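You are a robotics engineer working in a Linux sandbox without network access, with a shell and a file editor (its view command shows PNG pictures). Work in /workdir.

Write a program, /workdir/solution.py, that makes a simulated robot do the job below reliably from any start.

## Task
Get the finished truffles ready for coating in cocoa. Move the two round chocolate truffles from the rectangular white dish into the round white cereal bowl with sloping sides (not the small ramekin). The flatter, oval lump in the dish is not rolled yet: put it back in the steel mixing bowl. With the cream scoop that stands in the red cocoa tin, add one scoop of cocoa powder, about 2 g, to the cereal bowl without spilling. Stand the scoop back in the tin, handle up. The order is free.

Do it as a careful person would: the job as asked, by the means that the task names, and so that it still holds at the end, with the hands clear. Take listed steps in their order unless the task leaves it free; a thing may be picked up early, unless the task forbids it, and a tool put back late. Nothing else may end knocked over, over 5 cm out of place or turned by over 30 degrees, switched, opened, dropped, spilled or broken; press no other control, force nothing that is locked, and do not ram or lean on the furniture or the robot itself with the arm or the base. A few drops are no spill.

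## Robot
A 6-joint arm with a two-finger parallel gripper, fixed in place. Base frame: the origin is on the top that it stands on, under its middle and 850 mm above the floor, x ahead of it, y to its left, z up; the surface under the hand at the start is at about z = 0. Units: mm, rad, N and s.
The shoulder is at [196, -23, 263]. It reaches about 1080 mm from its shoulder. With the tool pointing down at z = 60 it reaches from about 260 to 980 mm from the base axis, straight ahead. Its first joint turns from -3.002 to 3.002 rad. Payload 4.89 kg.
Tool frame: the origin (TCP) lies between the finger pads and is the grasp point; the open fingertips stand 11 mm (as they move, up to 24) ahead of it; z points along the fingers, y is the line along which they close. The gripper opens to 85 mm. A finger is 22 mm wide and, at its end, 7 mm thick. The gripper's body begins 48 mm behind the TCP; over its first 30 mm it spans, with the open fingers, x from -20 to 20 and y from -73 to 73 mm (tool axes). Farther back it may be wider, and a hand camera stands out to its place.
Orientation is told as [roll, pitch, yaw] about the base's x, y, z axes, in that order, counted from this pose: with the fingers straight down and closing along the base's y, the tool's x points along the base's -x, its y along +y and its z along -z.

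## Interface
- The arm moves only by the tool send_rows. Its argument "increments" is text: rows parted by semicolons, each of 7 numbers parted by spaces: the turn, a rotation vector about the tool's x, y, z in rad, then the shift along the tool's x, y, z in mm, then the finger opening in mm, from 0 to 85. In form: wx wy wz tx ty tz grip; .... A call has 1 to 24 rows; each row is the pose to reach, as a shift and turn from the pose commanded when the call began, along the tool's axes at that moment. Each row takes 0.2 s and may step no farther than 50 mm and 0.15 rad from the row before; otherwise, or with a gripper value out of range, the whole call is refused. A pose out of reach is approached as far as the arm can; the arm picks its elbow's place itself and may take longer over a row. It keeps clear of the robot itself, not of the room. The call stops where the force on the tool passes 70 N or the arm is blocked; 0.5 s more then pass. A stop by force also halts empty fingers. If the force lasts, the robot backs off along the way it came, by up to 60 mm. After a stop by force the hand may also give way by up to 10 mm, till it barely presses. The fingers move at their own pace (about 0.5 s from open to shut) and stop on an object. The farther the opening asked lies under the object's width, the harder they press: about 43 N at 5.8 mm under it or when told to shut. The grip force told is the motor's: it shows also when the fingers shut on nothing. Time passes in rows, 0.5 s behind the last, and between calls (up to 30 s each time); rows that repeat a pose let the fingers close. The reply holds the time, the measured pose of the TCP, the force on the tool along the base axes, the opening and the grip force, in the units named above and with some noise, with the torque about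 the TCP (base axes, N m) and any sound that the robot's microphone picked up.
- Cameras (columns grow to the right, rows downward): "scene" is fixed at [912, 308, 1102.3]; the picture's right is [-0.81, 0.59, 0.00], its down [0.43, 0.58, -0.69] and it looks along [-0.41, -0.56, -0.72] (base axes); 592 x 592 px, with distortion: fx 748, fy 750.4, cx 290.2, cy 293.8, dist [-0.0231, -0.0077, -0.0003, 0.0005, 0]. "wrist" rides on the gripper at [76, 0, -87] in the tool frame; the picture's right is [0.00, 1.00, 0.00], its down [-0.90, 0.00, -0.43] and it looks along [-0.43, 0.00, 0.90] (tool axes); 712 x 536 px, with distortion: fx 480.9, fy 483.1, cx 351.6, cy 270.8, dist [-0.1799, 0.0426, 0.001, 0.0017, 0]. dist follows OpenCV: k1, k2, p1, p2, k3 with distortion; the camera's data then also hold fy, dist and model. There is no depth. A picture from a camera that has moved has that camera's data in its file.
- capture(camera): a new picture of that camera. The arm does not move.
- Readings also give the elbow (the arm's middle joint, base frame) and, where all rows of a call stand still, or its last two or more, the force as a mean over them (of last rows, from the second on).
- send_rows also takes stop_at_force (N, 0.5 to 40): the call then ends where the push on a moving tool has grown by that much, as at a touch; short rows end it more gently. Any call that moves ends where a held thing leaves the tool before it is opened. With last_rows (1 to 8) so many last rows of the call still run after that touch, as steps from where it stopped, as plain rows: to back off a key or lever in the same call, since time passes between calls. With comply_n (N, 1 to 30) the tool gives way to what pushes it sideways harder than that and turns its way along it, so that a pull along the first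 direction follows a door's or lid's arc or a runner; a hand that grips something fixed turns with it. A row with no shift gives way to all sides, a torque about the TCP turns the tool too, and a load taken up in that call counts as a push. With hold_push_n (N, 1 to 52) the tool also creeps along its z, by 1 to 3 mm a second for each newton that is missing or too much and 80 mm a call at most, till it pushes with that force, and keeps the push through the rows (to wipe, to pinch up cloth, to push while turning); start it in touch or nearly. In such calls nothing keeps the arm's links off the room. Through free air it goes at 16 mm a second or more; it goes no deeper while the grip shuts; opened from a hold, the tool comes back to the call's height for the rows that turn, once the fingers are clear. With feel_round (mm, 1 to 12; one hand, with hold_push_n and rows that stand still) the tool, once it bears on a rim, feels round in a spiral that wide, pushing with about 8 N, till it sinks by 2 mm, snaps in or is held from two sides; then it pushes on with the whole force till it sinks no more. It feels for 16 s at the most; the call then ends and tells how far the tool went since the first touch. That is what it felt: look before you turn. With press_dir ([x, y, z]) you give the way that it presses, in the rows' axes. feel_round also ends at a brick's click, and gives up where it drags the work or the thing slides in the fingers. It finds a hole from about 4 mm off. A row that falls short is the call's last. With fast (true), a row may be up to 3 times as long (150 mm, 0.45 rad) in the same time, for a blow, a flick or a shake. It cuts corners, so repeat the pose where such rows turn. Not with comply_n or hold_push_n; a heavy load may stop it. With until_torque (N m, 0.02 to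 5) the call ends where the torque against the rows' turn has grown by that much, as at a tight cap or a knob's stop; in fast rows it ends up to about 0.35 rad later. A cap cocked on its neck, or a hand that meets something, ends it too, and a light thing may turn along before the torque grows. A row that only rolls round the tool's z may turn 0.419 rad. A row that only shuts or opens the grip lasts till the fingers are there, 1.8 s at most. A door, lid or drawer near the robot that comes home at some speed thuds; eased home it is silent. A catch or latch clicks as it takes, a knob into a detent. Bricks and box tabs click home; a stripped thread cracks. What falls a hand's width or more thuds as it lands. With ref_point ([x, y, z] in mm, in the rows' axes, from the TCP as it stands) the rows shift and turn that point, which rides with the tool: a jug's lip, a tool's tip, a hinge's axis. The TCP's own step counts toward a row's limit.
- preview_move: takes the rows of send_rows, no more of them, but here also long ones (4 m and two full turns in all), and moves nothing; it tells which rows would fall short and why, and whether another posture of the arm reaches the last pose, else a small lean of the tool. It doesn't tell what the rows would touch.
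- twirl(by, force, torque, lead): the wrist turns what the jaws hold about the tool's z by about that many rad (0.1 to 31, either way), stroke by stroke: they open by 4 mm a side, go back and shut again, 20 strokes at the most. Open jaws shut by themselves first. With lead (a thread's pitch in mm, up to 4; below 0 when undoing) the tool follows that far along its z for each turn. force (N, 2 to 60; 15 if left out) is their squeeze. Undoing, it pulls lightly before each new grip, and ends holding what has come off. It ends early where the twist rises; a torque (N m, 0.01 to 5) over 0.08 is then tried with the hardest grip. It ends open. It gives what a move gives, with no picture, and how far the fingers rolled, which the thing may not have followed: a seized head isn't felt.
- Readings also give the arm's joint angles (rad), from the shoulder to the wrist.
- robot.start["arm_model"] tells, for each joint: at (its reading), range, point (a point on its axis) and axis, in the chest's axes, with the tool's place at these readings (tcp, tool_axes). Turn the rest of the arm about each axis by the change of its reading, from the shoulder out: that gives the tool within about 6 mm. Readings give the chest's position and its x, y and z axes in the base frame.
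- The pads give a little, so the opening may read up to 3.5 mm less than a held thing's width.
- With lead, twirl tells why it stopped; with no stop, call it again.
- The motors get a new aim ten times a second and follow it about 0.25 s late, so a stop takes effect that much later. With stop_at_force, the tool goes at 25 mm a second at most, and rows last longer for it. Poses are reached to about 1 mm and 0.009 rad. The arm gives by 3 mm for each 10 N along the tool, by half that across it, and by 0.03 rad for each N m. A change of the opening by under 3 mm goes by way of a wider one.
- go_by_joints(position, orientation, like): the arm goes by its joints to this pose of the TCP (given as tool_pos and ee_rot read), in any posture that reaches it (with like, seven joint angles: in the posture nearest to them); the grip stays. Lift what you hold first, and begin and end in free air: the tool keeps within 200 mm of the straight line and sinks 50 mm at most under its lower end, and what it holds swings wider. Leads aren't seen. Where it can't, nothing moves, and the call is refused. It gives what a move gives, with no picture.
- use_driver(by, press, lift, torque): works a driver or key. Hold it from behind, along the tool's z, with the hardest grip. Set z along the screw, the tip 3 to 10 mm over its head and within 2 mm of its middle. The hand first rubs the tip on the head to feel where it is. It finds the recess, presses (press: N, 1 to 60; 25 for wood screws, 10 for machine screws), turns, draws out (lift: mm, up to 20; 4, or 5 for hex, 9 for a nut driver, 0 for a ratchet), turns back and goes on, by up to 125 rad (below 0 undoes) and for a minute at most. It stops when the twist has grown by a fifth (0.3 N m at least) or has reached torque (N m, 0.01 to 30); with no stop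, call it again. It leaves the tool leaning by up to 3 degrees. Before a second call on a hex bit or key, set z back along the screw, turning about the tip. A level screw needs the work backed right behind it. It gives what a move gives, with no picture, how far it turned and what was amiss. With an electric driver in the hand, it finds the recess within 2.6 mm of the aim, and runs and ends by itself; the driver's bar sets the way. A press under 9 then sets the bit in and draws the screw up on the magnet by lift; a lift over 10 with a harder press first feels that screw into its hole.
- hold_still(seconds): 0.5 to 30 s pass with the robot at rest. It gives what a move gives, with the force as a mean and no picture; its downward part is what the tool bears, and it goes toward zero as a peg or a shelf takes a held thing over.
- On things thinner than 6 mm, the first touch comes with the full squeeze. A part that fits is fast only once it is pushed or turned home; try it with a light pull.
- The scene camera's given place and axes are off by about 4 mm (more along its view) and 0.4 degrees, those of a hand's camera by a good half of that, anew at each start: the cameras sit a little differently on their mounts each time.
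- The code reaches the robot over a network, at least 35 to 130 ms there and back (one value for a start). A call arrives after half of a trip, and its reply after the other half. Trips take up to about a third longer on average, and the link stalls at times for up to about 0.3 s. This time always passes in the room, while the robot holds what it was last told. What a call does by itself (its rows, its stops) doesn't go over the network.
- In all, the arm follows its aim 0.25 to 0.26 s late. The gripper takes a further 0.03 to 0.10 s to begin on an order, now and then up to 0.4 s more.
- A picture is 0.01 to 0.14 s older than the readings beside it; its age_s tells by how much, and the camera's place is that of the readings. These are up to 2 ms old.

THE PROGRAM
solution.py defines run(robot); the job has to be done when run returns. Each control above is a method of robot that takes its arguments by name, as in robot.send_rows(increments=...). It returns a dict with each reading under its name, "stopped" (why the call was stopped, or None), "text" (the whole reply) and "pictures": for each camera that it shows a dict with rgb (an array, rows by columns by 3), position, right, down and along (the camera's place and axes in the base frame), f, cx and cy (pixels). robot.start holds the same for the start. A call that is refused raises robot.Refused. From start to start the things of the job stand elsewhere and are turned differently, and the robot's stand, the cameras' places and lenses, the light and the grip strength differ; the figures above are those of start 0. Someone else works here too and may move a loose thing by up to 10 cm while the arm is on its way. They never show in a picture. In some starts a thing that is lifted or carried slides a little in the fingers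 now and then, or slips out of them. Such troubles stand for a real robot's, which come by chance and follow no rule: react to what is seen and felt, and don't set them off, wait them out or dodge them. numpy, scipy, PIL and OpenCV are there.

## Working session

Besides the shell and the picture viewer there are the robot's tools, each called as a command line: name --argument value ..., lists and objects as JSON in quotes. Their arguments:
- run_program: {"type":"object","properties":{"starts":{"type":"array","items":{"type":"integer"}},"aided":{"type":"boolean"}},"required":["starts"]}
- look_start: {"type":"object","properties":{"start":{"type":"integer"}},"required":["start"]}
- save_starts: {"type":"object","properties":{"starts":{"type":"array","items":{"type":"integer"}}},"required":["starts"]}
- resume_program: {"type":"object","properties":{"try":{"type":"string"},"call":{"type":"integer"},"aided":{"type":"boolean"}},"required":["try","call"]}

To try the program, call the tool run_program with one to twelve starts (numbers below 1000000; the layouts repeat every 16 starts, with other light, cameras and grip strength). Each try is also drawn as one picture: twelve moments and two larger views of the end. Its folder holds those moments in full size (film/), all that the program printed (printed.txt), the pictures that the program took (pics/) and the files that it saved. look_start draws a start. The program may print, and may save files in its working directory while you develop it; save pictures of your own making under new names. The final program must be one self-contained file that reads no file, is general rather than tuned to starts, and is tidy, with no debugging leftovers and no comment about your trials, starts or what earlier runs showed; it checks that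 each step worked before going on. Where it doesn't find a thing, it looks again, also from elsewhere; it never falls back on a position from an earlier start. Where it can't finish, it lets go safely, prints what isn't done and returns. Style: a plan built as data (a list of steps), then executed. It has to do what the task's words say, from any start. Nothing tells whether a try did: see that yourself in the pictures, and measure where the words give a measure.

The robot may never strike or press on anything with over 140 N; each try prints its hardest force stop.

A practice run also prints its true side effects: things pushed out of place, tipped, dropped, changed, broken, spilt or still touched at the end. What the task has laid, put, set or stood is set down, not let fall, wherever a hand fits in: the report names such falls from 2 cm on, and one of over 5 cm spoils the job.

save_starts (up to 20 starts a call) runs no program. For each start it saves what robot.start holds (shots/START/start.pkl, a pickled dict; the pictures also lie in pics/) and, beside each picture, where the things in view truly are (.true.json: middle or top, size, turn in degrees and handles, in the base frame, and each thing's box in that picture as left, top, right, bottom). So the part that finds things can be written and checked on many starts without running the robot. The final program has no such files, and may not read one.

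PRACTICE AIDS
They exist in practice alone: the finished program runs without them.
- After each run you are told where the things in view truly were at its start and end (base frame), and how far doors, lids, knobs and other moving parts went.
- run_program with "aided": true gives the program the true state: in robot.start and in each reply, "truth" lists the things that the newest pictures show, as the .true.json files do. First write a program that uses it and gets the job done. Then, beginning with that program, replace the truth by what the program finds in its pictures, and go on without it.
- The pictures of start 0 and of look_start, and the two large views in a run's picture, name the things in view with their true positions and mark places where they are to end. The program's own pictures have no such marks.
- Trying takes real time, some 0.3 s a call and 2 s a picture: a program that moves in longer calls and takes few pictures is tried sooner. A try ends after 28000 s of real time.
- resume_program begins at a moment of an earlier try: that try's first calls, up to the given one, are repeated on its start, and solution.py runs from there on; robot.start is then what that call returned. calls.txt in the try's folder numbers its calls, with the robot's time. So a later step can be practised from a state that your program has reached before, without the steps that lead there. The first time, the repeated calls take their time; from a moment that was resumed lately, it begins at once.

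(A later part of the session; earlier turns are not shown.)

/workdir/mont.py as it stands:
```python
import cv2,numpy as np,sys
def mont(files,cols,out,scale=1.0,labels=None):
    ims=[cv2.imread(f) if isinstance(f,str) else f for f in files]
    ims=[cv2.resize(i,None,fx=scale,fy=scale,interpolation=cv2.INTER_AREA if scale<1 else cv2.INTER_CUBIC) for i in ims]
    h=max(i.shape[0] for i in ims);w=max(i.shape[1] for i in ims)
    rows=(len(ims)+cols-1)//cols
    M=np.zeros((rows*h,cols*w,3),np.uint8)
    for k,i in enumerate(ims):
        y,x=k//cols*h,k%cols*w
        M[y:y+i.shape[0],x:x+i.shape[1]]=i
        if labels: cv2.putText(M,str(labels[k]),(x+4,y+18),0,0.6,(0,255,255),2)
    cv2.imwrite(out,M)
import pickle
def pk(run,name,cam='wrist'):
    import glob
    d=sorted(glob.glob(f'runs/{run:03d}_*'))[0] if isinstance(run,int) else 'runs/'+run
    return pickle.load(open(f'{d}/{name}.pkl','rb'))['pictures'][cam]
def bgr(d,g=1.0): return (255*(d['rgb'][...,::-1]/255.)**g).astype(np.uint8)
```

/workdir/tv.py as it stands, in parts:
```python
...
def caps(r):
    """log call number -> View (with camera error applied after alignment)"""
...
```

run_program --starts '[201,205,206,207,208,209,210,211,212,213,214,215]'

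```text
start 201: the program ran to its end; ended at 294 s after 164 calls; force stops 0; side effects: none; picture: runs/022_start201/film.png
truly, at the start (base frame, mm): chocolate truffle middle [688.0, -487.0, 20.0]; cereal bowl middle [635.0, -264.0, 34.0], turned -164.0 degrees; chocolate truffle middle [683.0, -537.0, 21.0]; truffle mix lump middle [633.0, -586.0, 16.0]; steel mixing bowl middle [320.0, -583.0, 55.0], turned 89.0 degrees; cream scoop middle [507.0, -100.0, 96.0], turned 180.0 degrees; red cocoa tin middle [530.0, -100.0, 74.0], turned -90.0 degrees; wooden spatula middle [367.0, -199.0, 85.0], turned 10.0 degrees; food processor bowl middle [333.0, -211.0, 73.0], turned -155.0 degrees; chocolate truffle mix middle [317.0, -581.0, 17.0]
truly, at the end (base frame, mm): chocolate truffle middle [630.0, -247.0, 23.0]; cereal bowl middle [635.0, -264.0, 34.0], turned -164.0 degrees; chocolate truffle middle [640.0, -281.0, 24.0]; truffle mix lump middle [315.0, -574.0, 41.0]; steel mixing bowl middle [320.0, -583.0, 55.0], turned 89.0 degrees; cream scoop middle [508.0, -101.0, 95.0], turned -180.0 degrees; red cocoa tin middle [530.0, -100.0, 74.0], turned -90.0 degrees; wooden spatula middle [367.0, -199.0, 85.0], turned 10.0 degrees; food processor bowl middle [333.0, -211.0, 73.0], turned -155.0 degrees; chocolate truffle mix middle [317.0, -581.0, 16.0]
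put the lump back in the mixing bowl: a held thing left the tool
All done.

start 205: the program ran to its end; ended at 280 s after 155 calls; force stops 0; side effects: none; picture: runs/022_start205/film.png
truly, at the start (base frame, mm): chocolate truffle middle [688.0, -488.0, 20.0]; cereal bowl middle [597.0, -264.0, 34.0], turned 133.0 degrees; chocolate truffle middle [683.0, -538.0, 21.0]; truffle mix lump middle [633.0, -586.0, 16.0]; steel mixing bowl middle [313.0, -552.0, 55.0], turned -67.0 degrees; cream scoop middle [507.0, -100.0, 96.0], turned 180.0 degrees; red cocoa tin middle [530.0, -100.0, 74.0], turned -90.0 degrees; cocoa tin top [530.0, -100.0, 4.0], turned -90.0 degrees; wooden spatula middle [366.0, -199.0, 85.0], turned 10.0 degrees
truly, at the end (base frame, mm): chocolate truffle middle [604.0, -280.0, 23.0]; cereal bowl middle [597.0, -264.0, 34.0], turned 132.0 degrees; chocolate truffle middle [589.0, -249.0, 24.0]; truffle mix lump middle [322.0, -563.0, 38.0]; steel mixing bowl middle [313.0, -552.0, 55.0], turned -67.0 degrees; cream scoop middle [507.0, -100.0, 95.0], turned 179.0 degrees; red cocoa tin middle [529.0, -100.0, 74.0], turned -90.0 degrees; cocoa tin top [529.0, -100.0, 4.0], turned -90.0 degrees
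add a scoop of cocoa to the cereal bowl: a held thing left the tool
All done.

start 206: the program ran to its end; ended at 278 s after 152 calls; force stops 0; side effects: none; picture: runs/022_start206/film.png
truly, at the start (base frame, mm): chocolate truffle middle [688.0, -487.0, 20.0]; cereal bowl middle [571.0, -263.0, 34.0], turned 99.0 degrees; chocolate truffle middle [683.0, -537.0, 21.0]; truffle mix lump middle [633.0, -586.0, 16.0]; steel mixing bowl middle [316.0, -599.0, 55.0], turned -101.0 degrees; cream scoop middle [507.0, -100.0, 96.0], turned 180.0 degrees; red cocoa tin middle [530.0, -100.0, 74.0], turned -90.0 degrees; wooden spatula middle [367.0, -199.0, 85.0], turned 10.0 degrees; food processor bowl middle [333.0, -211.0, 73.0], turned -155.0 degrees
truly, at the end (base frame, mm): chocolate truffle middle [566.0, -248.0, 23.0]; cereal bowl middle [571.0, -263.0, 34.0], turned 99.0 degrees; chocolate truffle middle [577.0, -281.0, 24.0]; truffle mix lump middle [317.0, -613.0, 37.0]; steel mixing bowl middle [316.0, -599.0, 55.0], turned -101.0 degrees; cream scoop middle [506.0, -100.0, 96.0], turned 179.0 degrees; red cocoa tin middle [530.0, -100.0, 74.0], turned -90.0 degrees; wooden spatula middle [367.0, -199.0, 85.0], turned 10.0 degrees; food processor bowl middle [333.0, -211.0, 73.0], turned -155.0 degrees
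add a scoop of cocoa to the cereal bowl: a held thing left the tool
All done.

start 207: the program ran to its end; ended at 274 s after 144 calls; force stops 0; side effects: none; picture: runs/022_start207/film.png
truly, at the start (base frame, mm): chocolate truffle middle [688.0, -488.0, 20.0]; cereal bowl middle [647.0, -324.0, 34.0], turned -80.0 degrees; chocolate truffle middle [683.0, -538.0, 21.0]; truffle mix lump middle [633.0, -586.0, 16.0]; steel mixing bowl middle [165.0, -553.0, 55.0], turned 97.0 degrees; cream scoop middle [507.0, -100.0, 96.0], turned 180.0 degrees; red cocoa tin middle [530.0, -100.0, 74.0], turned -90.0 degrees; cocoa tin top [530.0, -100.0, 4.0], turned -90.0 degrees; chocolate truffle mix middle [162.0, -552.0, 17.0]
truly, at the end (base frame, mm): chocolate truffle middle [653.0, -339.0, 23.0]; cereal bowl middle [647.0, -324.0, 34.0], turned -80.0 degrees; chocolate truffle middle [640.0, -308.0, 24.0]; truffle mix lump middle [163.0, -552.0, 41.0]; steel mixing bowl middle [165.0, -553.0, 55.0], turned 97.0 degrees; cream scoop middle [511.0, -100.0, 97.0], turned 180.0 degrees; red cocoa tin middle [530.0, -100.0, 74.0], turned -90.0 degrees; cocoa tin top [530.0, -100.0, 4.0], turned -90.0 degrees; chocolate truffle mix middle [162.0, -552.0, 16.0]
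All done.

start 208: the program ran to its end; ended at 243 s after 139 calls; force stops 0; side effects: none; picture: runs/022_start208/film.png
truly, at the start (base frame, mm): chocolate truffle middle [688.0, -537.0, 20.0]; cereal bowl middle [636.0, -379.0, 34.0], turned 5.0 degrees; chocolate truffle middle [683.0, -587.0, 21.0]; truffle mix lump middle [633.0, -636.0, 16.0]; steel mixing bowl middle [248.0, -574.0, 55.0], turned 81.0 degrees; cream scoop middle [507.0, -150.0, 96.0], turned 180.0 degrees; red cocoa tin middle [530.0, -150.0, 74.0], turned -90.0 degrees; sponge middle [330.0, 0.0, 16.0]; wooden spatula middle [367.0, -249.0, 85.0], turned 10.0 degrees
truly, at the end (base frame, mm): chocolate truffle middle [633.0, -362.0, 23.0]; cereal bowl middle [636.0, -379.0, 34.0], turned 5.0 degrees; chocolate truffle middle [636.0, -398.0, 24.0]; truffle mix lump middle [247.0, -583.0, 38.0]; steel mixing bowl middle [248.0, -574.0, 55.0], turned 80.0 degrees; cream scoop middle [509.0, -154.0, 100.0], turned -178.0 degrees; red cocoa tin middle [529.0, -150.0, 74.0], turned -90.0 degrees; sponge middle [330.0, 0.0, 16.0]; wooden spatula middle [367.0, -249.0, 85.0], turned 10.0 degrees
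stand the scoop back in the tin: a held thing left the tool
All done.

start 209: the program ran to its end; ended at 280 s after 159 calls; force stops 0; side effects: none; picture: runs/022_start209/film.png
truly, at the start (base frame, mm): chocolate truffle middle [688.0, -537.0, 20.0]; cereal bowl middle [686.0, -288.0, 34.0], turned -8.0 degrees; chocolate truffle middle [683.0, -587.0, 21.0]; truffle mix lump middle [633.0, -636.0, 16.0]; steel mixing bowl middle [280.0, -658.0, 55.0], turned 179.0 degrees; cream scoop middle [507.0, -150.0, 96.0], turned 180.0 degrees; red cocoa tin middle [530.0, -150.0, 74.0], turned -90.0 degrees; wooden spatula middle [367.0, -249.0, 85.0], turned 10.0 degrees; food processor bowl middle [333.0, -261.0, 73.0], turned -155.0 degrees; chocolate truffle mix middle [278.0, -661.0, 17.0]
truly, at the end (base frame, mm): chocolate truffle middle [681.0, -271.0, 23.0]; cereal bowl middle [686.0, -288.0, 34.0], turned -8.0 degrees; chocolate truffle middle [691.0, -304.0, 24.0]; truffle mix lump middle [279.0, -660.0, 40.0]; steel mixing bowl middle [280.0, -658.0, 55.0], turned 179.0 degrees; cream scoop middle [558.0, -643.0, 38.0], turned -132.0 degrees; red cocoa tin middle [530.0, -150.0, 74.0], turned -90.0 degrees; wooden spatula middle [367.0, -249.0, 85.0], turned 10.0 degrees; food processor bowl middle [333.0, -261.0, 73.0], turned -155.0 degrees; chocolate truffle mix middle [278.0, -661.0, 16.0]
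stand the scoop back in the tin: forced
stand the scoop back in the tin: forced
stand the scoop back in the tin: forced
stand the scoop back in the tin: forced
stand the scoop back in the tin: forced
Not done: stand the scoop back in the tin

start 210: the program ran to its end; ended at 324 s after 196 calls; force stops 0; side effects: none; picture: runs/022_start210/film.png
truly, at the start (base frame, mm): chocolate truffle middle [688.0, -488.0, 20.0]; cereal bowl middle [628.0, -304.0, 34.0], turned -97.0 degrees; chocolate truffle middle [683.0, -538.0, 21.0]; truffle mix lump middle [633.0, -586.0, 16.0]; steel mixing bowl middle [151.0, -516.0, 55.0], turned 85.0 degrees; cream scoop middle [507.0, -100.0, 96.0], turned 180.0 degrees; red cocoa tin middle [530.0, -100.0, 74.0], turned -90.0 degrees; wooden spatula middle [366.0, -199.0, 85.0], turned 10.0 degrees; food processor bowl middle [333.0, -211.0, 73.0], turned -155.0 degrees; chocolate truffle mix middle [148.0, -514.0, 17.0]
truly, at the end (base frame, mm): chocolate truffle middle [634.0, -319.0, 23.0]; cereal bowl middle [628.0, -304.0, 34.0], turned -97.0 degrees; chocolate truffle middle [624.0, -286.0, 24.0]; truffle mix lump middle [154.0, -526.0, 39.0]; steel mixing bowl middle [151.0, -516.0, 55.0], turned 85.0 degrees; cream scoop middle [508.0, -103.0, 96.0], turned -174.0 degrees; red cocoa tin middle [530.0, -100.0, 74.0], turned -90.0 degrees; wooden spatula middle [366.0, -199.0, 85.0], turned 10.0 degrees; food processor bowl middle [333.0, -211.0, 73.0], turned -155.0 degrees; chocolate truffle mix middle [148.0, -514.0, 16.0]
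truly, parts that move: kitchen scale tare button slides from 0 (shut) to 2 (open) mm: -0 at the start, -0 to -0 on the way, -0 at the end
add a scoop of cocoa to the cereal bowl: the cocoa tin is not where it was
All done.

start 211: the program ran to its end; ended at 290 s after 165 calls; force stops 0; side effects: none; picture: runs/022_start211/film.png
truly, at the start (base frame, mm): chocolate truffle middle [688.0, -537.0, 20.0]; cereal bowl middle [684.0, -234.0, 34.0], turned -177.0 degrees; chocolate truffle middle [683.0, -587.0, 21.0]; truffle mix lump middle [633.0, -636.0, 16.0]; steel mixing bowl middle [342.0, -577.0, 55.0], turned 94.0 degrees; cream scoop middle [507.0, -150.0, 96.0], turned 180.0 degrees; red cocoa tin middle [530.0, -150.0, 74.0], turned -90.0 degrees; wooden spatula middle [367.0, -249.0, 85.0], turned 10.0 degrees; food processor bowl middle [333.0, -261.0, 73.0], turned -155.0 degrees
truly, at the end (base frame, mm): chocolate truffle middle [674.0, -220.0, 23.0]; cereal bowl middle [684.0, -234.0, 34.0], turned -177.0 degrees; chocolate truffle middle [696.0, -249.0, 24.0]; truffle mix lump middle [336.0, -569.0, 40.0]; steel mixing bowl middle [342.0, -577.0, 55.0], turned 94.0 degrees; cream scoop middle [509.0, -153.0, 99.0], turned -177.0 degrees; red cocoa tin middle [530.0, -150.0, 74.0], turned -90.0 degrees; wooden spatula middle [367.0, -249.0, 85.0], turned 10.0 degrees; food processor bowl middle [333.0, -261.0, 73.0], turned -155.0 degrees
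All done.

start 212: the program ran to its end; ended at 272 s after 153 calls; force stops 0; side effects: none; picture: runs/022_start212/film.png
truly, at the start (base frame, mm): chocolate truffle middle [688.0, -437.0, 20.0]; cereal bowl middle [634.0, -244.0, 34.0], turned -19.0 degrees; chocolate truffle middle [683.0, -487.0, 21.0]; truffle mix lump middle [633.0, -536.0, 16.0]; steel mixing bowl middle [161.0, -498.0, 55.0], turned -23.0 degrees; cream scoop middle [507.0, -50.0, 96.0], turned 180.0 degrees; red cocoa tin middle [530.0, -50.0, 74.0], turned -90.0 degrees; cocoa tin top [530.0, -50.0, 4.0], turned -90.0 degrees; wooden spatula middle [367.0, -149.0, 85.0], turned 10.0 degrees; food processor bowl middle [333.0, -161.0, 73.0], turned -155.0 degrees
truly, at the end (base frame, mm): chocolate truffle middle [628.0, -228.0, 23.0]; cereal bowl middle [634.0, -244.0, 34.0], turned -19.0 degrees; chocolate truffle middle [640.0, -262.0, 23.0]; truffle mix lump middle [151.0, -493.0, 38.0]; steel mixing bowl middle [161.0, -498.0, 55.0], turned -23.0 degrees; cream scoop middle [508.0, -50.0, 96.0], turned 179.0 degrees; red cocoa tin middle [530.0, -50.0, 74.0], turned -90.0 degrees; cocoa tin top [530.0, -50.0, 4.0], turned -90.0 degrees; wooden spatula middle [367.0, -149.0, 85.0], turned 10.0 degrees; food processor bowl middle [333.0, -161.0, 73.0], turned -155.0 degrees
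move the second truffle to the cereal bowl: a held thing left the tool
All done.

start 213: the program ran to its end; ended at 276 s after 156 calls; force stops 0; side effects: none; picture: runs/022_start213/film.png
truly, at the start (base frame, mm): chocolate truffle middle [688.0, -438.0, 20.0]; cereal bowl middle [647.0, -232.0, 34.0], turned 53.0 degrees; chocolate truffle middle [683.0, -488.0, 21.0]; truffle mix lump middle [633.0, -536.0, 16.0]; steel mixing bowl middle [304.0, -524.0, 55.0], turned 94.0 degrees; cream scoop middle [507.0, -50.0, 96.0], turned 180.0 degrees; red cocoa tin middle [530.0, -50.0, 74.0], turned -90.0 degrees; wooden spatula middle [366.0, -149.0, 85.0], turned 10.0 degrees; food processor bowl middle [333.0, -161.0, 73.0], turned -155.0 degrees; sponge middle [330.0, 100.0, 16.0]
truly, at the end (base frame, mm): chocolate truffle middle [577.0, -203.0, 23.0]; cereal bowl middle [566.0, -191.0, 34.0], turned 54.0 degrees; chocolate truffle middle [554.0, -178.0, 24.0]; truffle mix lump middle [304.0, -531.0, 38.0]; steel mixing bowl middle [304.0, -524.0, 55.0], turned 94.0 degrees; cream scoop middle [507.0, -51.0, 97.0], turned -177.0 degrees; red cocoa tin middle [530.0, -50.0, 74.0], turned -90.0 degrees; wooden spatula middle [366.0, -149.0, 85.0], turned 10.0 degrees; food processor bowl middle [333.0, -161.0, 73.0], turned -155.0 degrees; sponge middle [330.0, 100.0, 16.0]
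move the first truffle to the cereal bowl: a held thing left the tool
All done.

start 214: the program ran to its end; ended at 297 s after 163 calls; force stops 0; side effects: none; picture: runs/022_start214/film.png
truly, at the start (base frame, mm): chocolate truffle middle [688.0, -487.0, 20.0]; cereal bowl middle [662.0, -291.0, 34.0], turned -153.0 degrees; chocolate truffle middle [683.0, -537.0, 21.0]; truffle mix lump middle [633.0, -586.0, 16.0]; steel mixing bowl middle [161.0, -523.0, 55.0], turned 172.0 degrees; cream scoop middle [507.0, -100.0, 96.0], turned 180.0 degrees; red cocoa tin middle [530.0, -100.0, 74.0], turned -90.0 degrees; wooden spatula middle [367.0, -199.0, 85.0], turned 10.0 degrees; food processor bowl middle [333.0, -211.0, 73.0], turned -155.0 degrees; white ceramic dish middle [637.0, -574.0, 26.0], turned -91.0 degrees
truly, at the end (base frame, mm): chocolate truffle middle [657.0, -276.0, 23.0]; cereal bowl middle [662.0, -291.0, 34.0], turned -153.0 degrees; chocolate truffle middle [668.0, -310.0, 24.0]; truffle mix lump middle [152.0, -537.0, 40.0]; steel mixing bowl middle [161.0, -523.0, 55.0], turned 172.0 degrees; cream scoop middle [511.0, -98.0, 98.0], turned 179.0 degrees; red cocoa tin middle [530.0, -100.0, 74.0], turned -90.0 degrees; wooden spatula middle [367.0, -199.0, 85.0], turned 10.0 degrees; food processor bowl middle [333.0, -211.0, 73.0], turned -155.0 degrees; white ceramic dish middle [637.0, -574.0, 26.0], turned -91.0 degrees
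put the lump back in the mixing bowl: the piece is not in the fingers
All done.

start 215: the program ran to its end; ended at 274 s after 145 calls; force stops 0; side effects: none; picture: runs/022_start215/film.png
truly, at the start (base frame, mm): chocolate truffle middle [688.0, -488.0, 20.0]; cereal bowl middle [589.0, -316.0, 34.0], turned -106.0 degrees; chocolate truffle middle [683.0, -538.0, 21.0]; truffle mix lump middle [633.0, -586.0, 16.0]; steel mixing bowl middle [169.0, -560.0, 55.0], turned 145.0 degrees; cream scoop middle [507.0, -100.0, 96.0], turned 180.0 degrees; red cocoa tin middle [530.0, -100.0, 74.0], turned -90.0 degrees
truly, at the end (base frame, mm): chocolate truffle middle [595.0, -333.0, 23.0]; cereal bowl middle [589.0, -316.0, 34.0], turned -106.0 degrees; chocolate truffle middle [584.0, -301.0, 24.0]; truffle mix lump middle [178.0, -584.0, 38.0]; steel mixing bowl middle [169.0, -560.0, 55.0], turned 145.0 degrees; cream scoop middle [511.0, -99.0, 98.0], turned 178.0 degrees; red cocoa tin middle [530.0, -100.0, 74.0], turned -90.0 degrees
All done.
```

```bash
cd /workdir && cat endpics.py; python3 endpics.py 022; sed -n '/== put the lump/,/== move the first/p' runs/022_start214/log.txt | cut -c1-190 | head -60
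```

```text
from tv import *
from mont import mont
from dose import heap_area,num
import re
o=[];lab=[]
ds=sorted(glob.glob(f'runs/{sys.argv[1]}_start*'),key=lambda d:int(d.split('start')[1]))
for d in ds:
    r=d[5:]; C=caps(r)
    vs=[v for v in C.values() if any('brown_area' in x for x in v.res)]
    if not vs: continue
    v=vs[-1]; xy=num(v.res[0])[:2]
    o.append(v.sample(square(xy,20,80,0.5))[0][...,::-1].astype(np.uint8)); lab.append(r[9:]+' '+v.res[-1].split()[-1])
mont(o,4,'v/a.png',1.0,lab)
o=[]
for d in ds:
    f=sorted(glob.glob(d+'/film/*.png'))
    i=cv2.imread(f[3]); o.append(i)
mont(o,4,'v/b.png',0.55,[d[14:] for d in ds])
== put the lump back in the mixing bowl
8 27.5 [631.5, -547.6, 301.2] [ -0.1   0.  -87.2] c 85.0 w 85.4 0.1 F [-0.3, -0.6, -0.8] rows 9  
9 capture wrist
    find_vessel dish [ 637.  -574.6] s0.999
    find_pieces ([ 683.5 -538.7] 32.7x30.7 a75 s0.30) ([ 632.1 -584.9] 43.6x29.0 a-70 s0.30) ([ 689.  -488.5] 34.3x32.6 a64 s0.43)
10 30.7 [632.4, -584.6, 130.9] [  0.2   0.  -70.1] c 45.0 w 45.1 0.2 F [0.2, 0.1, 0.1] rows 6  
11 capture wrist
    find_pieces ([ 632.5 -585.9] 44.1x29.9 a-72 s0.29)
12 32.2 [632.8, -584.9, 101.7] [  0.1   0.  -70.1] c 45.0 w 45.1 0.1 F [-0.4, 0.0, -0.4] rows 3  
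13 34.8 [632.1, -585.5, 63.1] [  0.1   0.  -70.1] c 45.0 w 45.1 0.0 F [-0.2, 0.8, 0.7] rows 10 4 
14 capture wrist
    piece_in_hand [-19.  61.]
15 37.3 [632.3, -586.4, 29.0] [ -0.3  -0.2 -70.1] c 45.0 w 45.1 0.0 F [-0.5, 0.1, 0.1] rows 9 4 
16 capture wrist
    piece_in_hand [-12.  57.]
17 42.4 [632.4, -586.5, 29.1] [ -0.3  -0.2 -70.1] c 24.9 w 25.4 0.1 F [-0.5, 0.1, 0.1] rows 15  
18 44.6 [633.0, -585.7, 114.3] [ -0.3  -0.2 -70.1] c 24.9 w 25.4 0.1 F [0.0, 0.2, -0.7] rows 8  
19 capture wrist
    piece_in_hand None
20 45.9 [633.0, -585.7, 114.1] [ -0.3  -0.2 -70.1] c 24.9 w 25.4 0.1 F [0.1, -0.5, 0.3] rows 3  
21 47.2 [632.6, -585.7, 129.9] [ -0.3  -0.2 -70.1] c 24.9 w 25.6 0.1 F [0.1, 1.0, -0.1] rows 4  
22 capture wrist
    piece_in_hand None
23 48.7 [632.6, -585.7, 129.8] [ -0.3  -0.2 -70.1] c 50.0 w 50.4 0.0 F [0.5, 1.0, -0.3] rows 3  
24 50.5 [635.0, -550.5, 301.6] [ -0.1   0.1 -86.8] c 50.0 w 50.4 0.1 F [-0.3, 1.0, -0.5] rows 6  
25 capture wrist
    find_vessel dish [ 637.1 -574.4] s0.999
    find_pieces ([ 683.6 -538.6] 32.5x30.9 a76 s0.30) ([ 689.  -488.4] 34.4x32.6 a57 s0.43) ([ 631.3 -582.5] 43.4x22.5 a-70 s0.29)
26 53.9 [631.3, -583.0, 132.3] [  0.2  -0.1 -70.2] c 38.5 w 38.6 0.0 F [-0.2, 0.2, 0.1] rows 6  
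27 capture wrist
    find_pieces ([ 629.4 -576.4] 27.6x24.9 a-82 s0.23)
28 55.6 [629.7, -576.5, 103.2] [  0.    0.4 -69.8] c 38.5 w 38.6 0.0 F [0.3, 0.4, -0.7] rows 3  
29 58.2 [629.1, -576.9, 62.2] [ -0.3  -0.2 -69.8] c 38.5 w 38.6 0.0 F [0.2, 0.1, 0.1] rows 10 4 
30 capture wrist
    piece_in_hand [-28.  44.]
31 60.7 [629.0, -576.8, 28.6] [  0.2   0.  -69.8] c 38.5 w 38.6 0.0 F [-0.3, 0.4, -0.1] rows 9 4 
32 capture wrist
    piece_in_hand [-18.  37.]
33 65.1 [628.9, -576.8, 29.1] [  0.1   0.  -69.8] c 19.3 w 20.2 1.1 F [-0.2, 0.7, 0.3] rows 15  
34 67.3 [629.2, -576.8, 114.0] [  0.1   0.  -69.8] c 19.3 w 20.2 0.9 F [-0.3, -0.1, 0.2] rows 8  
35 capture wrist
    piece_in_hand [-19.  37.]
36 72.2 [153.9, -523.2, 269.1] [   0.2   -0.2 -118.6] c 19.3 w 20.2 0.6 F [1.0, -0.4, 0.5] rows 21  
37 capture wrist
    find_vessel None
38 74.1 [166.4, -500.1, 359.1] [   0.     0.2 -118.6] c 19.3 w 20.2 0.8 F [0.0, -1.2, -0.8] rows 6  
39 capture wrist
    find_vessel mixing bowl [ 160.3 -527.7] s0.965
    piece_in_hand [-17.  38.]
40 76.6 [159.6, -527.9, 159.3] [   0.     0.2 -118.6] c 19.3 w 20.2 0.7 F [-0.6, 0.0, -0.6] rows 9  
41 capture wrist
    piece_in_hand [-18.  39.]
42 82.1 [159.8, -527.8, 52.7] [  -0.2   -0.2 -118.6] c 19.3 w 20.2 1.1 F [0.1, 0.0, 1.6] rows 24 2.5 
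43 83.1 [159.9, -528.0, 50.8] [  -0.1    0.  -118.6] c 19.3 w 20.2 1.0 F [-0.9, -0.8, 1.7] rows 6 2.5 stopped in row 2: the force on the tool changed by as much as was asked; the commanded p
44 84.7 [159.9, -528.0, 50.8] [  -0.1    0.  -118.6] c 30.0 w 30.2 0.2 F [-1.2, -0.5, 0.0] rows 3  
45 86.6 [160.0, -527.3, 90.9] [  -0.1    0.  -118.6] c 30.0 w 30.2 0.0 F [-0.2, -0.4, 0.4] rows 7  
46 88.0 [159.8, -527.0, 166.2] [  -0.1    0.  -118.6] c 30.0 w 30.2 0.0 F [0.0, -0.8, 1.0] rows 4  
47 89.4 [159.8, -527.0, 166.1] [  -0.1    0.  -118.6] c 50.0 w 50.2 0.1 F [-1.1, 0.4, 0.0] rows 3  
48 90.9 [158.1, -530.6, 269.8] [   0.2    0.3 -118.1] c 50.0 w 50.2 0.0 F [-0.3, -0.4, -0.1] rows 5  
49 capture wrist
```

```bash
cd /workdir && sed -n '/== add a scoop/,/== stand the/p' runs/022_start210/log.txt | cut -c1-170 | head -90; for s in 207 214 215; do grep -h -E 'heap_on|brown' runs/022_start$s/log.txt | tr -s ' \n' ' '; echo; done
```

```text
== add a scoop of cocoa to the cereal bowl
131 202.5 [292.8, -374.4, 369.9] [ 0.1  0.2 -0.1] c 50.0 w 49.6 0.0 F [-0.2, 0.2, -0.2] rows 14  
132 capture scene
133 206.9 [136.6, -486.5, 379.9] [   0.2    0.1 -121.2] c 50.0 w 49.6 0.1 F [0.0, -0.3, -0.3] rows 19  
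134 capture wrist
    find_vessel None
135 209.0 [329.5, -382.6, 380.4] [ -0.2  -0.2 -95.9] c 50.0 w 49.6 0.1 F [0.0, -0.3, 0.0] rows 7  
136 capture wrist
    find_vessel cocoa tin [ 327.9 -286.1] s1.019
137 210.7 [326.7, -266.2, 379.2] [  0.1   0.  -86.2] c 50.0 w 49.6 0.0 F [0.0, 0.2, -1.2] rows 5  
138 capture wrist
    find_vessel cocoa tin [ 314.1 -227.2] s0.950
139 212.2 [311.1, -207.2, 379.9] [  0.1   0.1 -81.1] c 50.0 w 49.6 0.1 F [-0.1, 0.0, -0.8] rows 4  
140 capture wrist
    find_vessel cocoa tin [ 308.4 -212.1] s0.959
    find_ring [ 332.85 -213.2   167.48] 160.22 0.36
141 217.8 [367.7, -213.7, 255.2] [ -0.1  -0.4 177.7] c 85.0 w 84.9 0.0 F [0.7, -0.3, -1.1] rows 16  
142 capture wrist
    confirm cocoa tin [-3.4  1.4] 0.32
143 219.0 [367.7, -213.7, 255.2] [  0.   -0.4 177.8] c 85.0 w 84.9 0.1 F [0.2, 0.1, -0.3] rows 3  
144 220.2 [367.7, -213.7, 255.2] [  0.   -0.4 177.8] c 85.0 w 84.9 0.1 F [-0.4, 0.3, 0.3] rows 3  
145 221.7 [368.6, -214.1, 255.2] [  0.   -0.4 177.8] c 50.0 w 50.3 0.1 F [-0.1, 1.0, 0.3] rows 3  
146 225.5 [310.8, -226.4, 268.8] [  0.2   0.2 -79.8] c 50.0 w 50.3 0.0 F [-0.1, -0.4, -0.2] rows 16  
147 capture wrist
    find_vessel cocoa tin [ 439.  -106.8] s1.010
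148 227.4 [445.9, -117.7, 267.1] [  0.    0.  -58.6] c 50.0 w 50.3 0.1 F [-0.2, -0.7, 0.4] rows 6  
149 capture wrist
    find_vessel cocoa tin [531.1 -99.7] s0.984
150 229.3 [537.9, -110.3, 267.5] [ -0.3  -0.2 -55.5] c 50.0 w 50.3 0.0 F [0.1, 0.4, -0.5] rows 5  
151 capture wrist
    find_vessel cocoa tin [530.5 -99.8] s1.001
    find_ring [520.28 -71.25 170.56] -25.21 0.49
152 232.6 [510.0, -42.5, 254.7] [  0.    0.1 -70.3] c 85.0 w 85.1 0.1 F [0.6, -0.7, -0.7] rows 4  
153 capture wrist
    confirm cocoa tin [0.3 0. ] 0.88
    find_ring [493.83 -98.94 172.13] -6.33 0.52
154 238.8 [471.4, -98.1, 255.0] [ 0.  -0.1 -1.1] c 85.0 w 85.1 0.2 F [-1.1, 0.1, 0.2] rows 12  
155 capture wrist
    confirm cocoa tin [ 0.4 -0.1] 0.94
    find_ring [492.66 -99.58 169.28] 2.13 0.68
156 245.5 [469.8, -100.1, 254.0] [ 15.3   0.  -87.9] c 40.0 w 40.6 0.1 F [-0.5, -0.2, -0.4] rows 14  
157 capture wrist
    confirm cocoa tin [ 0.1 -0.1] 0.92
158 249.7 [489.6, -99.5, 180.8] [ 15.3   0.  -87.9] c 40.0 w 40.6 0.1 F [-0.6, 0.5, -0.4] rows 18 3 
159 251.1 [489.6, -99.6, 180.7] [ 15.3   0.  -87.9] c 0.0 w 8.3 34.5 F [-0.3, 0.4, -0.1] rows 3  
160 256.1 [500.9, -101.4, 330.9] [ 11.7   0.5 -87.9] c 0.0 w 8.3 34.7 F [0.8, -0.3, 0.6] rows 22  
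161 257.4 [480.3, -92.7, 335.7] [ 14.9   0.8 -87.8] c 0.0 w 8.3 35.0 F [0.3, 0.4, -0.1] rows 4  
162 capture wrist
    confirm cocoa tin [-0.4  0.2] 0.98
    find_cup [ -1.33   1.7  162.  ]
    heap_on_cup 185.25
163 259.7 [453.3, -103.6, 339.9] [ 30.2   0.4 -87.6] c 0.0 w 8.3 34.5 F [-0.3, 0.0, -1.4] rows 8  
164 263.5 [587.7, -373.5, 339.2] [ 29.9   0.5 -30.4] c 0.0 w 8.3 34.4 F [0.2, -0.1, -0.4] rows 16  
165 capture wrist
    find_vessel cereal bowl [ 628.2 -304.1] s1.001
166 266.0 [586.9, -374.6, 255.4] [ 29.9   0.5 -30.4] c 0.0 w 8.3 34.8 F [0.3, -0.1, -2.2] rows 9  
167 capture wrist
    confirm cereal bowl [ 0.3 -0.1] 0.99
168 268.9 [586.4, -374.9, 211.5] [ 30.    0.1 -30.9] c 0.0 w 8.3 35.1 F [0.5, 1.0, -1.2] rows 11 2 
169 capture wrist
    confirm cereal bowl [ 0.  -0.2] 0.92
170 271.3 [628.2, -306.2, 234.7] [  0.3   0.2 -30.8] c 0.0 w 8.3 34.7 F [-0.2, -0.6, -0.1] rows 9  
171 capture wrist
    confirm cereal bowl [0.4 0.4] 0.95
172 274.4 [687.3, -208.0, 187.1] [-45.2   0.8 -31.3] c 0.0 w 8.3 34.1 F [-0.3, 0.4, -0.3] rows 12  
174 capture wrist
    heap_on_cup 0.0
175 280.7 [586.5, -374.8, 339.3] [ 29.8   0.4 -30.6] c 0.0 w 8.3 34.8 F [-0.1, 0.4, -0.6] rows 23  
== stand the scoop back in the tin
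 brown_area 1517.75 heap_on_cup 215.25 heap_on_cup 238.0 heap_on_cup 0.0 heap_on_cup 0.0 brown_area 2529.25 
 brown_area 1435.75 heap_on_cup 155.75 heap_on_cup 199.75 heap_on_cup 0.0 heap_on_cup 0.0 brown_area 2259.0 
 brown_area 1719.0 heap_on_cup 89.75 heap_on_cup 212.25 heap_on_cup 0.0 heap_on_cup 0.0 brown_area 2337.75 
```

View /workdir/v/a.png

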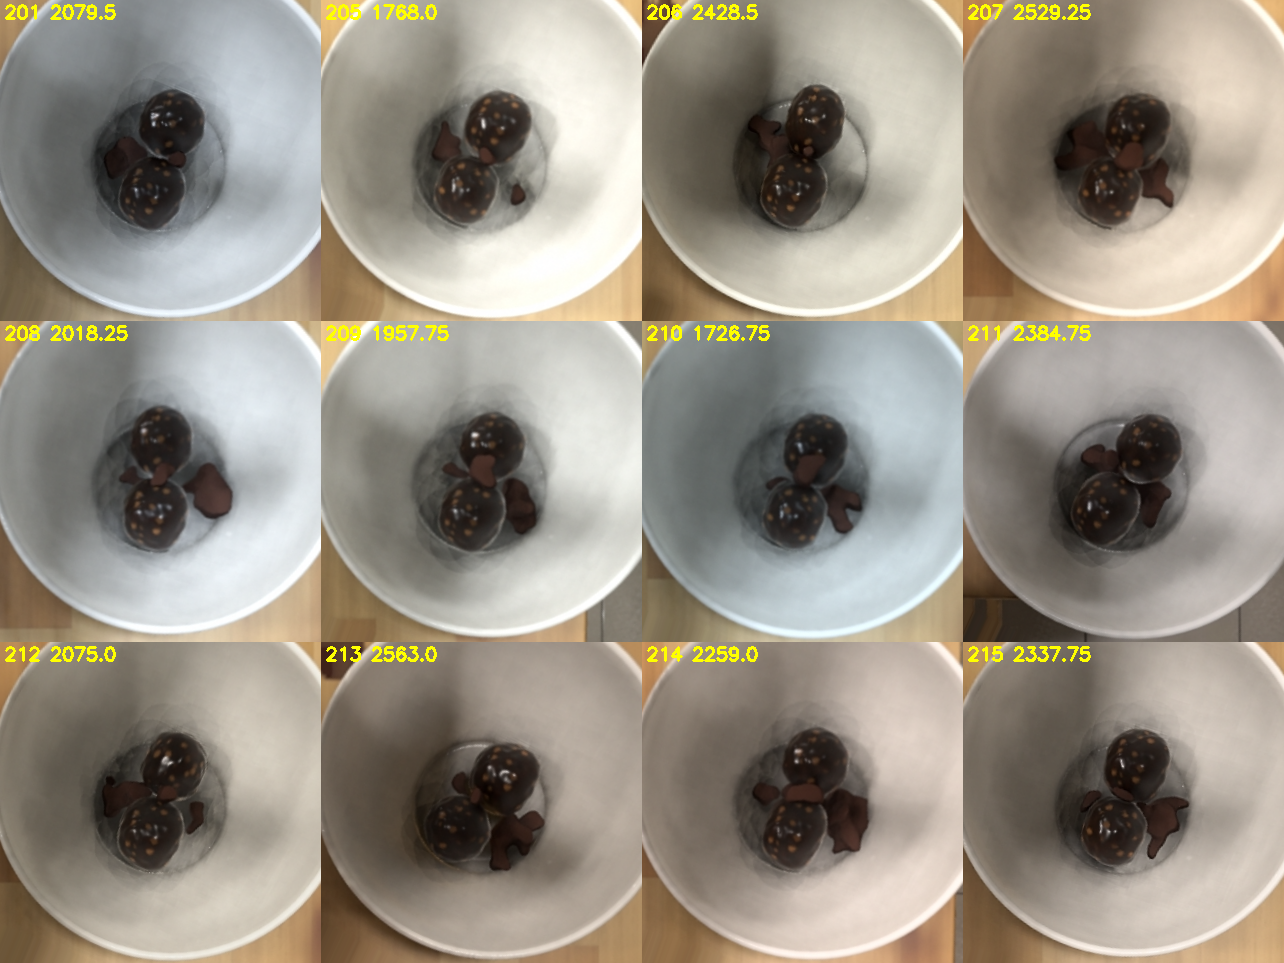

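```bash
cd /workdir && cat grips.py; cat dev_grip.py; python3 grips.py 022 | tail -50; for s in 201 205 206 207 208 209 210 211 212 213 214 215; do echo -n "$s "; grep -h -E 'heap_on|brown' runs/022_start$s/log.txt | tr -s ' \n' ' ' | sed 's/heap_on_cup/h/g;s/brown_area/B/g'; echo; done
```

```text
import glob,re,sys,numpy as np
num=lambda s:np.array(re.findall(r'-?\d+\.?\d*',s),float)
for d in sorted(sum([glob.glob(f'runs/{a}_start*') for a in sys.argv[1:]],[])):
    L=open(d+'/log.txt').read().split('\n'); out=[]; last=None; pw=None;pt=0
    for i,l in enumerate(L):
        if 'find_pieces (' in l: last=l
        m=re.match(r'(\d+) (\S+) \[(.*?)\] .* w (\S+) (\S+) F',l)
        if m:
            w=float(m[4]); z=num(m[3])[2]; t=float(m[2])
            if pw and pw-w>8 and z<45:
                p=re.search(r'(\S+)x(\S+) a',last); out.append(f'{p[1]}x{p[2]}>{l.split(" c ")[-1].split()[0]}:{w}({m[5]},{t-pt:.1f}s)')
            pw=w;pt=t
    b=[L[i+1] for i,l in enumerate(L[:-1]) if 'find_vessel cereal' in l and L[i+1].count('(')==2]
    print(d[5:],*out,'|',re.findall(r'(\S+x\S+) a',b[-1]) if b else '')

def _rows(h, ws, wiggle=False):
    rows = [f'0 0 0 {0.3*(-1)**i if wiggle else 0} 0 0 {w:.1f}' for i, w in enumerate(ws)] + [f'0 0 0 0 0 0 {ws[-1]:.1f}'] * 2
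    h.opening = ws[-1]; r = h.robot.send_rows(increments='; '.join(rows)); h.read(r, h.commanded); return r
def _across(p, yaw): return p.width + (p.length - p.width) * np.sin(np.radians(p.angle - yaw)) ** 2
def _exp(job):
    h = job.hand; out = []
    p = job.robot.start['pictures']['scene']; case = _KEYS['%.1f_%.1f' % (p['f'], p['cx'])] - 200
    pieces = sorted(job.pieces_in(DISH), key=lambda p: p.elongation)[:2]; n = case
    for p in pieces:
        xy = p.xy
        for yaw in (-90, -20, -130, -60):
            n += 1; mode = n % 4; h.opening = 48
            job.travel(pose(at(xy, 134), yaw)); p = find_pieces(h.look(), xy, 20, 25)[0]; xy = p.xy
            w = _across(p, yaw); cmd = min(w, 33) - 3.5
            h.move(pose(at(xy, 70), yaw)); h.move(pose(at(xy, 31), yaw), stride=10)
            t = h.robot.send_rows(increments='0 0 0 0 0 0 48')['clock']
            if mode == 0: r = _rows(h, [cmd])
            if mode == 1: _rows(h, [cmd + 7]); r = _rows(h, [cmd])
            if mode == 2: r = _rows(h, list(cmd + 3.3 * np.arange(4, -1, -1)))
            if mode == 3: r = _rows(h, list(cmd + 1.0 * np.arange(12, -1, -1)), True)
            h.shift(12 * Z, stride=6); w2 = h.width; g2 = h.robot.hold_still(seconds=0.5)['gripper_force']
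            e = piece_in_hand(h.look(), h.tcp, h.axes)
            h.shift(-12 * Z, stride=6); h.grip(45); h.move(pose(at(xy, 134), yaw), stride=30)
            q = find_pieces(h.look(), xy, 20, 25)[0]; xy = q.xy
            out.append(dict(mode=mode, yaw=yaw, w=w, cmd=cmd, got=r['width'], gf=r['gripper_force'], dt=r['clock'] - t, stop=bool(r['stopped']), w2=w2, g2=g2, e=None if e is None else list(e), after=_across(q, yaw)))
            json.dump(out, open('g.json', 'w'))
def _try(job):
    try: _exp(job)
    except IndexError: print('lost')
PLAN = PLAN[:3] + [Step('exp', _try, attempts=1)]
022_start201 44.2x29.9>24.9:22.8(1.7,4.4s) 38.1x22.6>26.6:26.1(2.0,4.5s) 33.1x32.0>28.0:28.4(0.8,4.5s) 31.5x28.5>27.5:27.3(0.9,4.8s) | ['35.5x30.3', '31.2x30.4']
022_start205 43.9x30.1>25.1:25.5(1.2,4.5s) 32.1x30.7>26.7:26.6(1.6,4.5s) 32.8x32.1>28.2:28.8(0.6,4.1s) | ['34.7x30.5', '35.5x27.5']
022_start206 44.3x30.1>25.2:25.0(1.0,4.9s) 33.4x31.8>27.9:27.5(1.3,4.5s) 31.1x27.7>26.1:24.1(1.4,4.6s) | ['35.5x26.1', '37.9x30.3']
022_start207 44.0x29.9>24.9:23.8(1.6,4.1s) 31.7x30.6>27.0:26.9(1.3,4.6s) 32.8x32.1>28.5:29.0(1.0,4.7s) | ['34.1x28.1', '33.1x30.3']
022_start208 43.9x29.7>24.7:25.7(0.9,4.5s) 32.6x31.9>27.9:28.2(0.9,4.5s) 31.6x30.7>27.6:25.7(1.2,3.9s) | ['36.0x30.3', '31.4x29.2']
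022_start209 43.9x29.7>24.7:24.9(0.5,4.9s) 32.9x31.7>27.7:28.2(1.2,4.6s) 31.6x31.2>27.6:28.5(1.0,4.7s) | ['34.3x28.5', '31.1x30.4']
022_start210 43.9x29.9>24.9:25.5(0.8,4.4s) 31.8x30.7>26.8:26.6(1.1,4.3s) 33.0x31.9>28.0:28.8(0.4,4.8s) | ['34.0x27.4', '36.0x30.0']
022_start211 44.0x30.1>25.1:25.5(1.2,4.5s) 32.8x31.7>27.8:28.2(0.4,4.4s) 31.8x31.1>27.7:28.7(0.6,4.5s) | ['30.9x30.0', '36.6x28.3']
022_start212 44.3x30.1>25.1:24.8(0.9,4.3s) 32.7x32.0>28.1:27.7(0.7,4.9s) 31.9x31.3>27.9:27.0(0.8,4.5s) 32.0x32.0>27.3:26.9(1.0,4.0s) | ['33.4x29.0', '36.2x29.5']
022_start213 44.1x29.7>24.7:27.2(0.1,3.9s) 33.2x31.8>27.8:28.9(1.2,4.5s) 32.0x30.9>27.3:27.8(0.5,4.6s) 36.8x34.6>30.0:30.7(0.6,4.6s) | ['37.3x30.5', '37.4x29.8']
022_start214 44.1x29.9>24.9:25.4(0.1,5.1s) 27.6x24.9>19.3:20.2(1.1,4.4s) 32.9x31.7>28.0:25.9(1.3,4.4s) 32.0x31.1>28.0:27.9(0.9,4.5s) | ['37.2x27.0', '34.7x30.1']
022_start215 44.3x30.4>25.4:25.8(0.4,5.0s) 31.7x30.8>26.8:27.2(0.9,4.6s) 33.0x32.1>28.1:28.3(0.5,4.6s) | ['34.6x28.3', '34.5x30.2']
201  B 1430.25 h 115.0 h 0.0 h 0.0 B 2079.5 
205  B 1416.5 h 138.25 h 0.0 h 0.0 B 1768.0 
206  B 2120.75 h 149.75 h 3.0 h 0.0 B 2428.5 
207  B 1517.75 h 215.25 h 238.0 h 0.0 h 0.0 B 2529.25 
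208  B 1491.75 h 190.75 h 0.0 h 0.0 B 2018.25 
209  B 1389.75 h 190.5 h 0.0 h 0.0 h 0.0 h 0.0 h 0.0 h 0.0 B 1957.75 
210  B 1356.0 h 185.25 h 0.0 h 0.0 B 1726.75 
211  B 1686.5 h 186.25 h 0.0 h 0.0 B 2384.75 
212  B 1443.5 h 159.5 h 14.0 h 0.0 B 2075.0 
213  B 1873.5 h 109.75 h 0.0 h 0.0 B 2563.0 
214  B 1435.75 h 155.75 h 199.75 h 0.0 h 0.0 B 2259.0 
215  B 1719.0 h 89.75 h 212.25 h 0.0 h 0.0 B 2337.75 
```

```bash
cd /workdir && cat tv.py mont.py; cat > t20.py <<'EOF'
from tv import *
from mont import mont
C=caps('022_start214')
o=[];lab=[]
for n in (11,16,19,25,27,32):
    o.append(C[n].rgb[60:400,200:520,::-1].astype(np.uint8)); lab.append(str(n))
mont(o,3,'v/c.png',1.2,lab)
EOF
python3 t20.py
```

```text
import pickle,glob,json,sys,time,os
exec(open('p1_head.py').read()+open('p2_vision.py').read())
NAMES={'white ceramic dish':DISH,'cereal bowl':BOWL,'steel mixing bowl':STEEL,'red cocoa tin':TIN,'food processor bowl':PROCESSOR}
def truth(s):
    t=json.load(open(f'shots/{s%16}/pics/000_scene.true.json'))['things']; T={x['name']:np.array(x['centre'][:2]) for x in t if 'centre' in x}
    T['white ceramic dish']=T['red cocoa tin']+[107,-474]; T['food processor bowl']=T['red cocoa tin']+[-197,-111]+ 25*np.array([-.42,-.9])
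    return T
def shot(s,c='scene'): return View(pickle.load(open(f'shots/{s}/start.pkl','rb'))['pictures'][c])
def pv(r,n,c='wrist'): return View(pickle.load(open(f'runs/{r}/{n}.pkl','rb'))['pictures'][c])
def fmt(f,t): return '   --    ' if f is None else '%4.0f,%4.0f'%tuple(f.xy-t)
def pic(r,n,shift=(0,0,0)):
    f=glob.glob(f'runs/{r}/pics/{n:03d}_*.png')[0]; d=json.load(open(f[:-4]+'.json')); d['rgb']=cv2.imread(f)[...,::-1]
    return View(d,shift)
CAM=np.array([[0,1,0],[-0.903,0,-0.43],[-0.43,0,0.903]])
def tool(v):
    R=v.axes.T@CAM; return v.origin-R@[76,0,-87],R
def im(v): return np.ascontiguousarray(v.rgb[...,::-1].astype(np.uint8))
def caps(r):
    """log call number -> View (with camera error applied after alignment)"""
    L=open(f'runs/{r}/log.txt').read().split('\n'); files=[f for f in sorted(glob.glob(f'runs/{r}/pics/*.png')) if not os.path.basename(f).startswith('000')]
    out={}; err=np.zeros(3); k=0
    for i,l in enumerate(L):
        if l.startswith('camera error'): err=np.array(l.split('[')[1].strip(' ]').split(),float)
        if ' capture ' in l:
            f=files[k]; k+=1; d=json.load(open(f[:-4]+'.json')); d['rgb']=cv2.imread(f)[...,::-1]
            v=View(d)
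            if 'wrist' in l: v.tcp,v.R=tool(v); v.origin=v.origin+v.R@err
            j=i+1; v.res=[]
            while j<len(L) and L[j].startswith('    '): v.res.append(L[j].strip()); j+=1
            out[int(l.split()[0])]=v
    return out
import cv2,numpy as np,sys
def mont(files,cols,out,scale=1.0,labels=None):
    ims=[cv2.imread(f) if isinstance(f,str) else f for f in files]
    ims=[cv2.resize(i,None,fx=scale,fy=scale,interpolation=cv2.INTER_AREA if scale<1 else cv2.INTER_CUBIC) for i in ims]
    h=max(i.shape[0] for i in ims);w=max(i.shape[1] for i in ims)
    rows=(len(ims)+cols-1)//cols
    M=np.zeros((rows*h,cols*w,3),np.uint8)
    for k,i in enumerate(ims):
        y,x=k//cols*h,k%cols*w
        M[y:y+i.shape[0],x:x+i.shape[1]]=i
        if labels: cv2.putText(M,str(labels[k]),(x+4,y+18),0,0.6,(0,255,255),2)
    cv2.imwrite(out,M)
import pickle
def pk(run,name,cam='wrist'):
    import glob
    d=sorted(glob.glob(f'runs/{run:03d}_*'))[0] if isinstance(run,int) else 'runs/'+run
    return pickle.load(open(f'{d}/{name}.pkl','rb'))['pictures'][cam]
def bgr(d,g=1.0): return (255*(d['rgb'][...,::-1]/255.)**g).astype(np.uint8)
```

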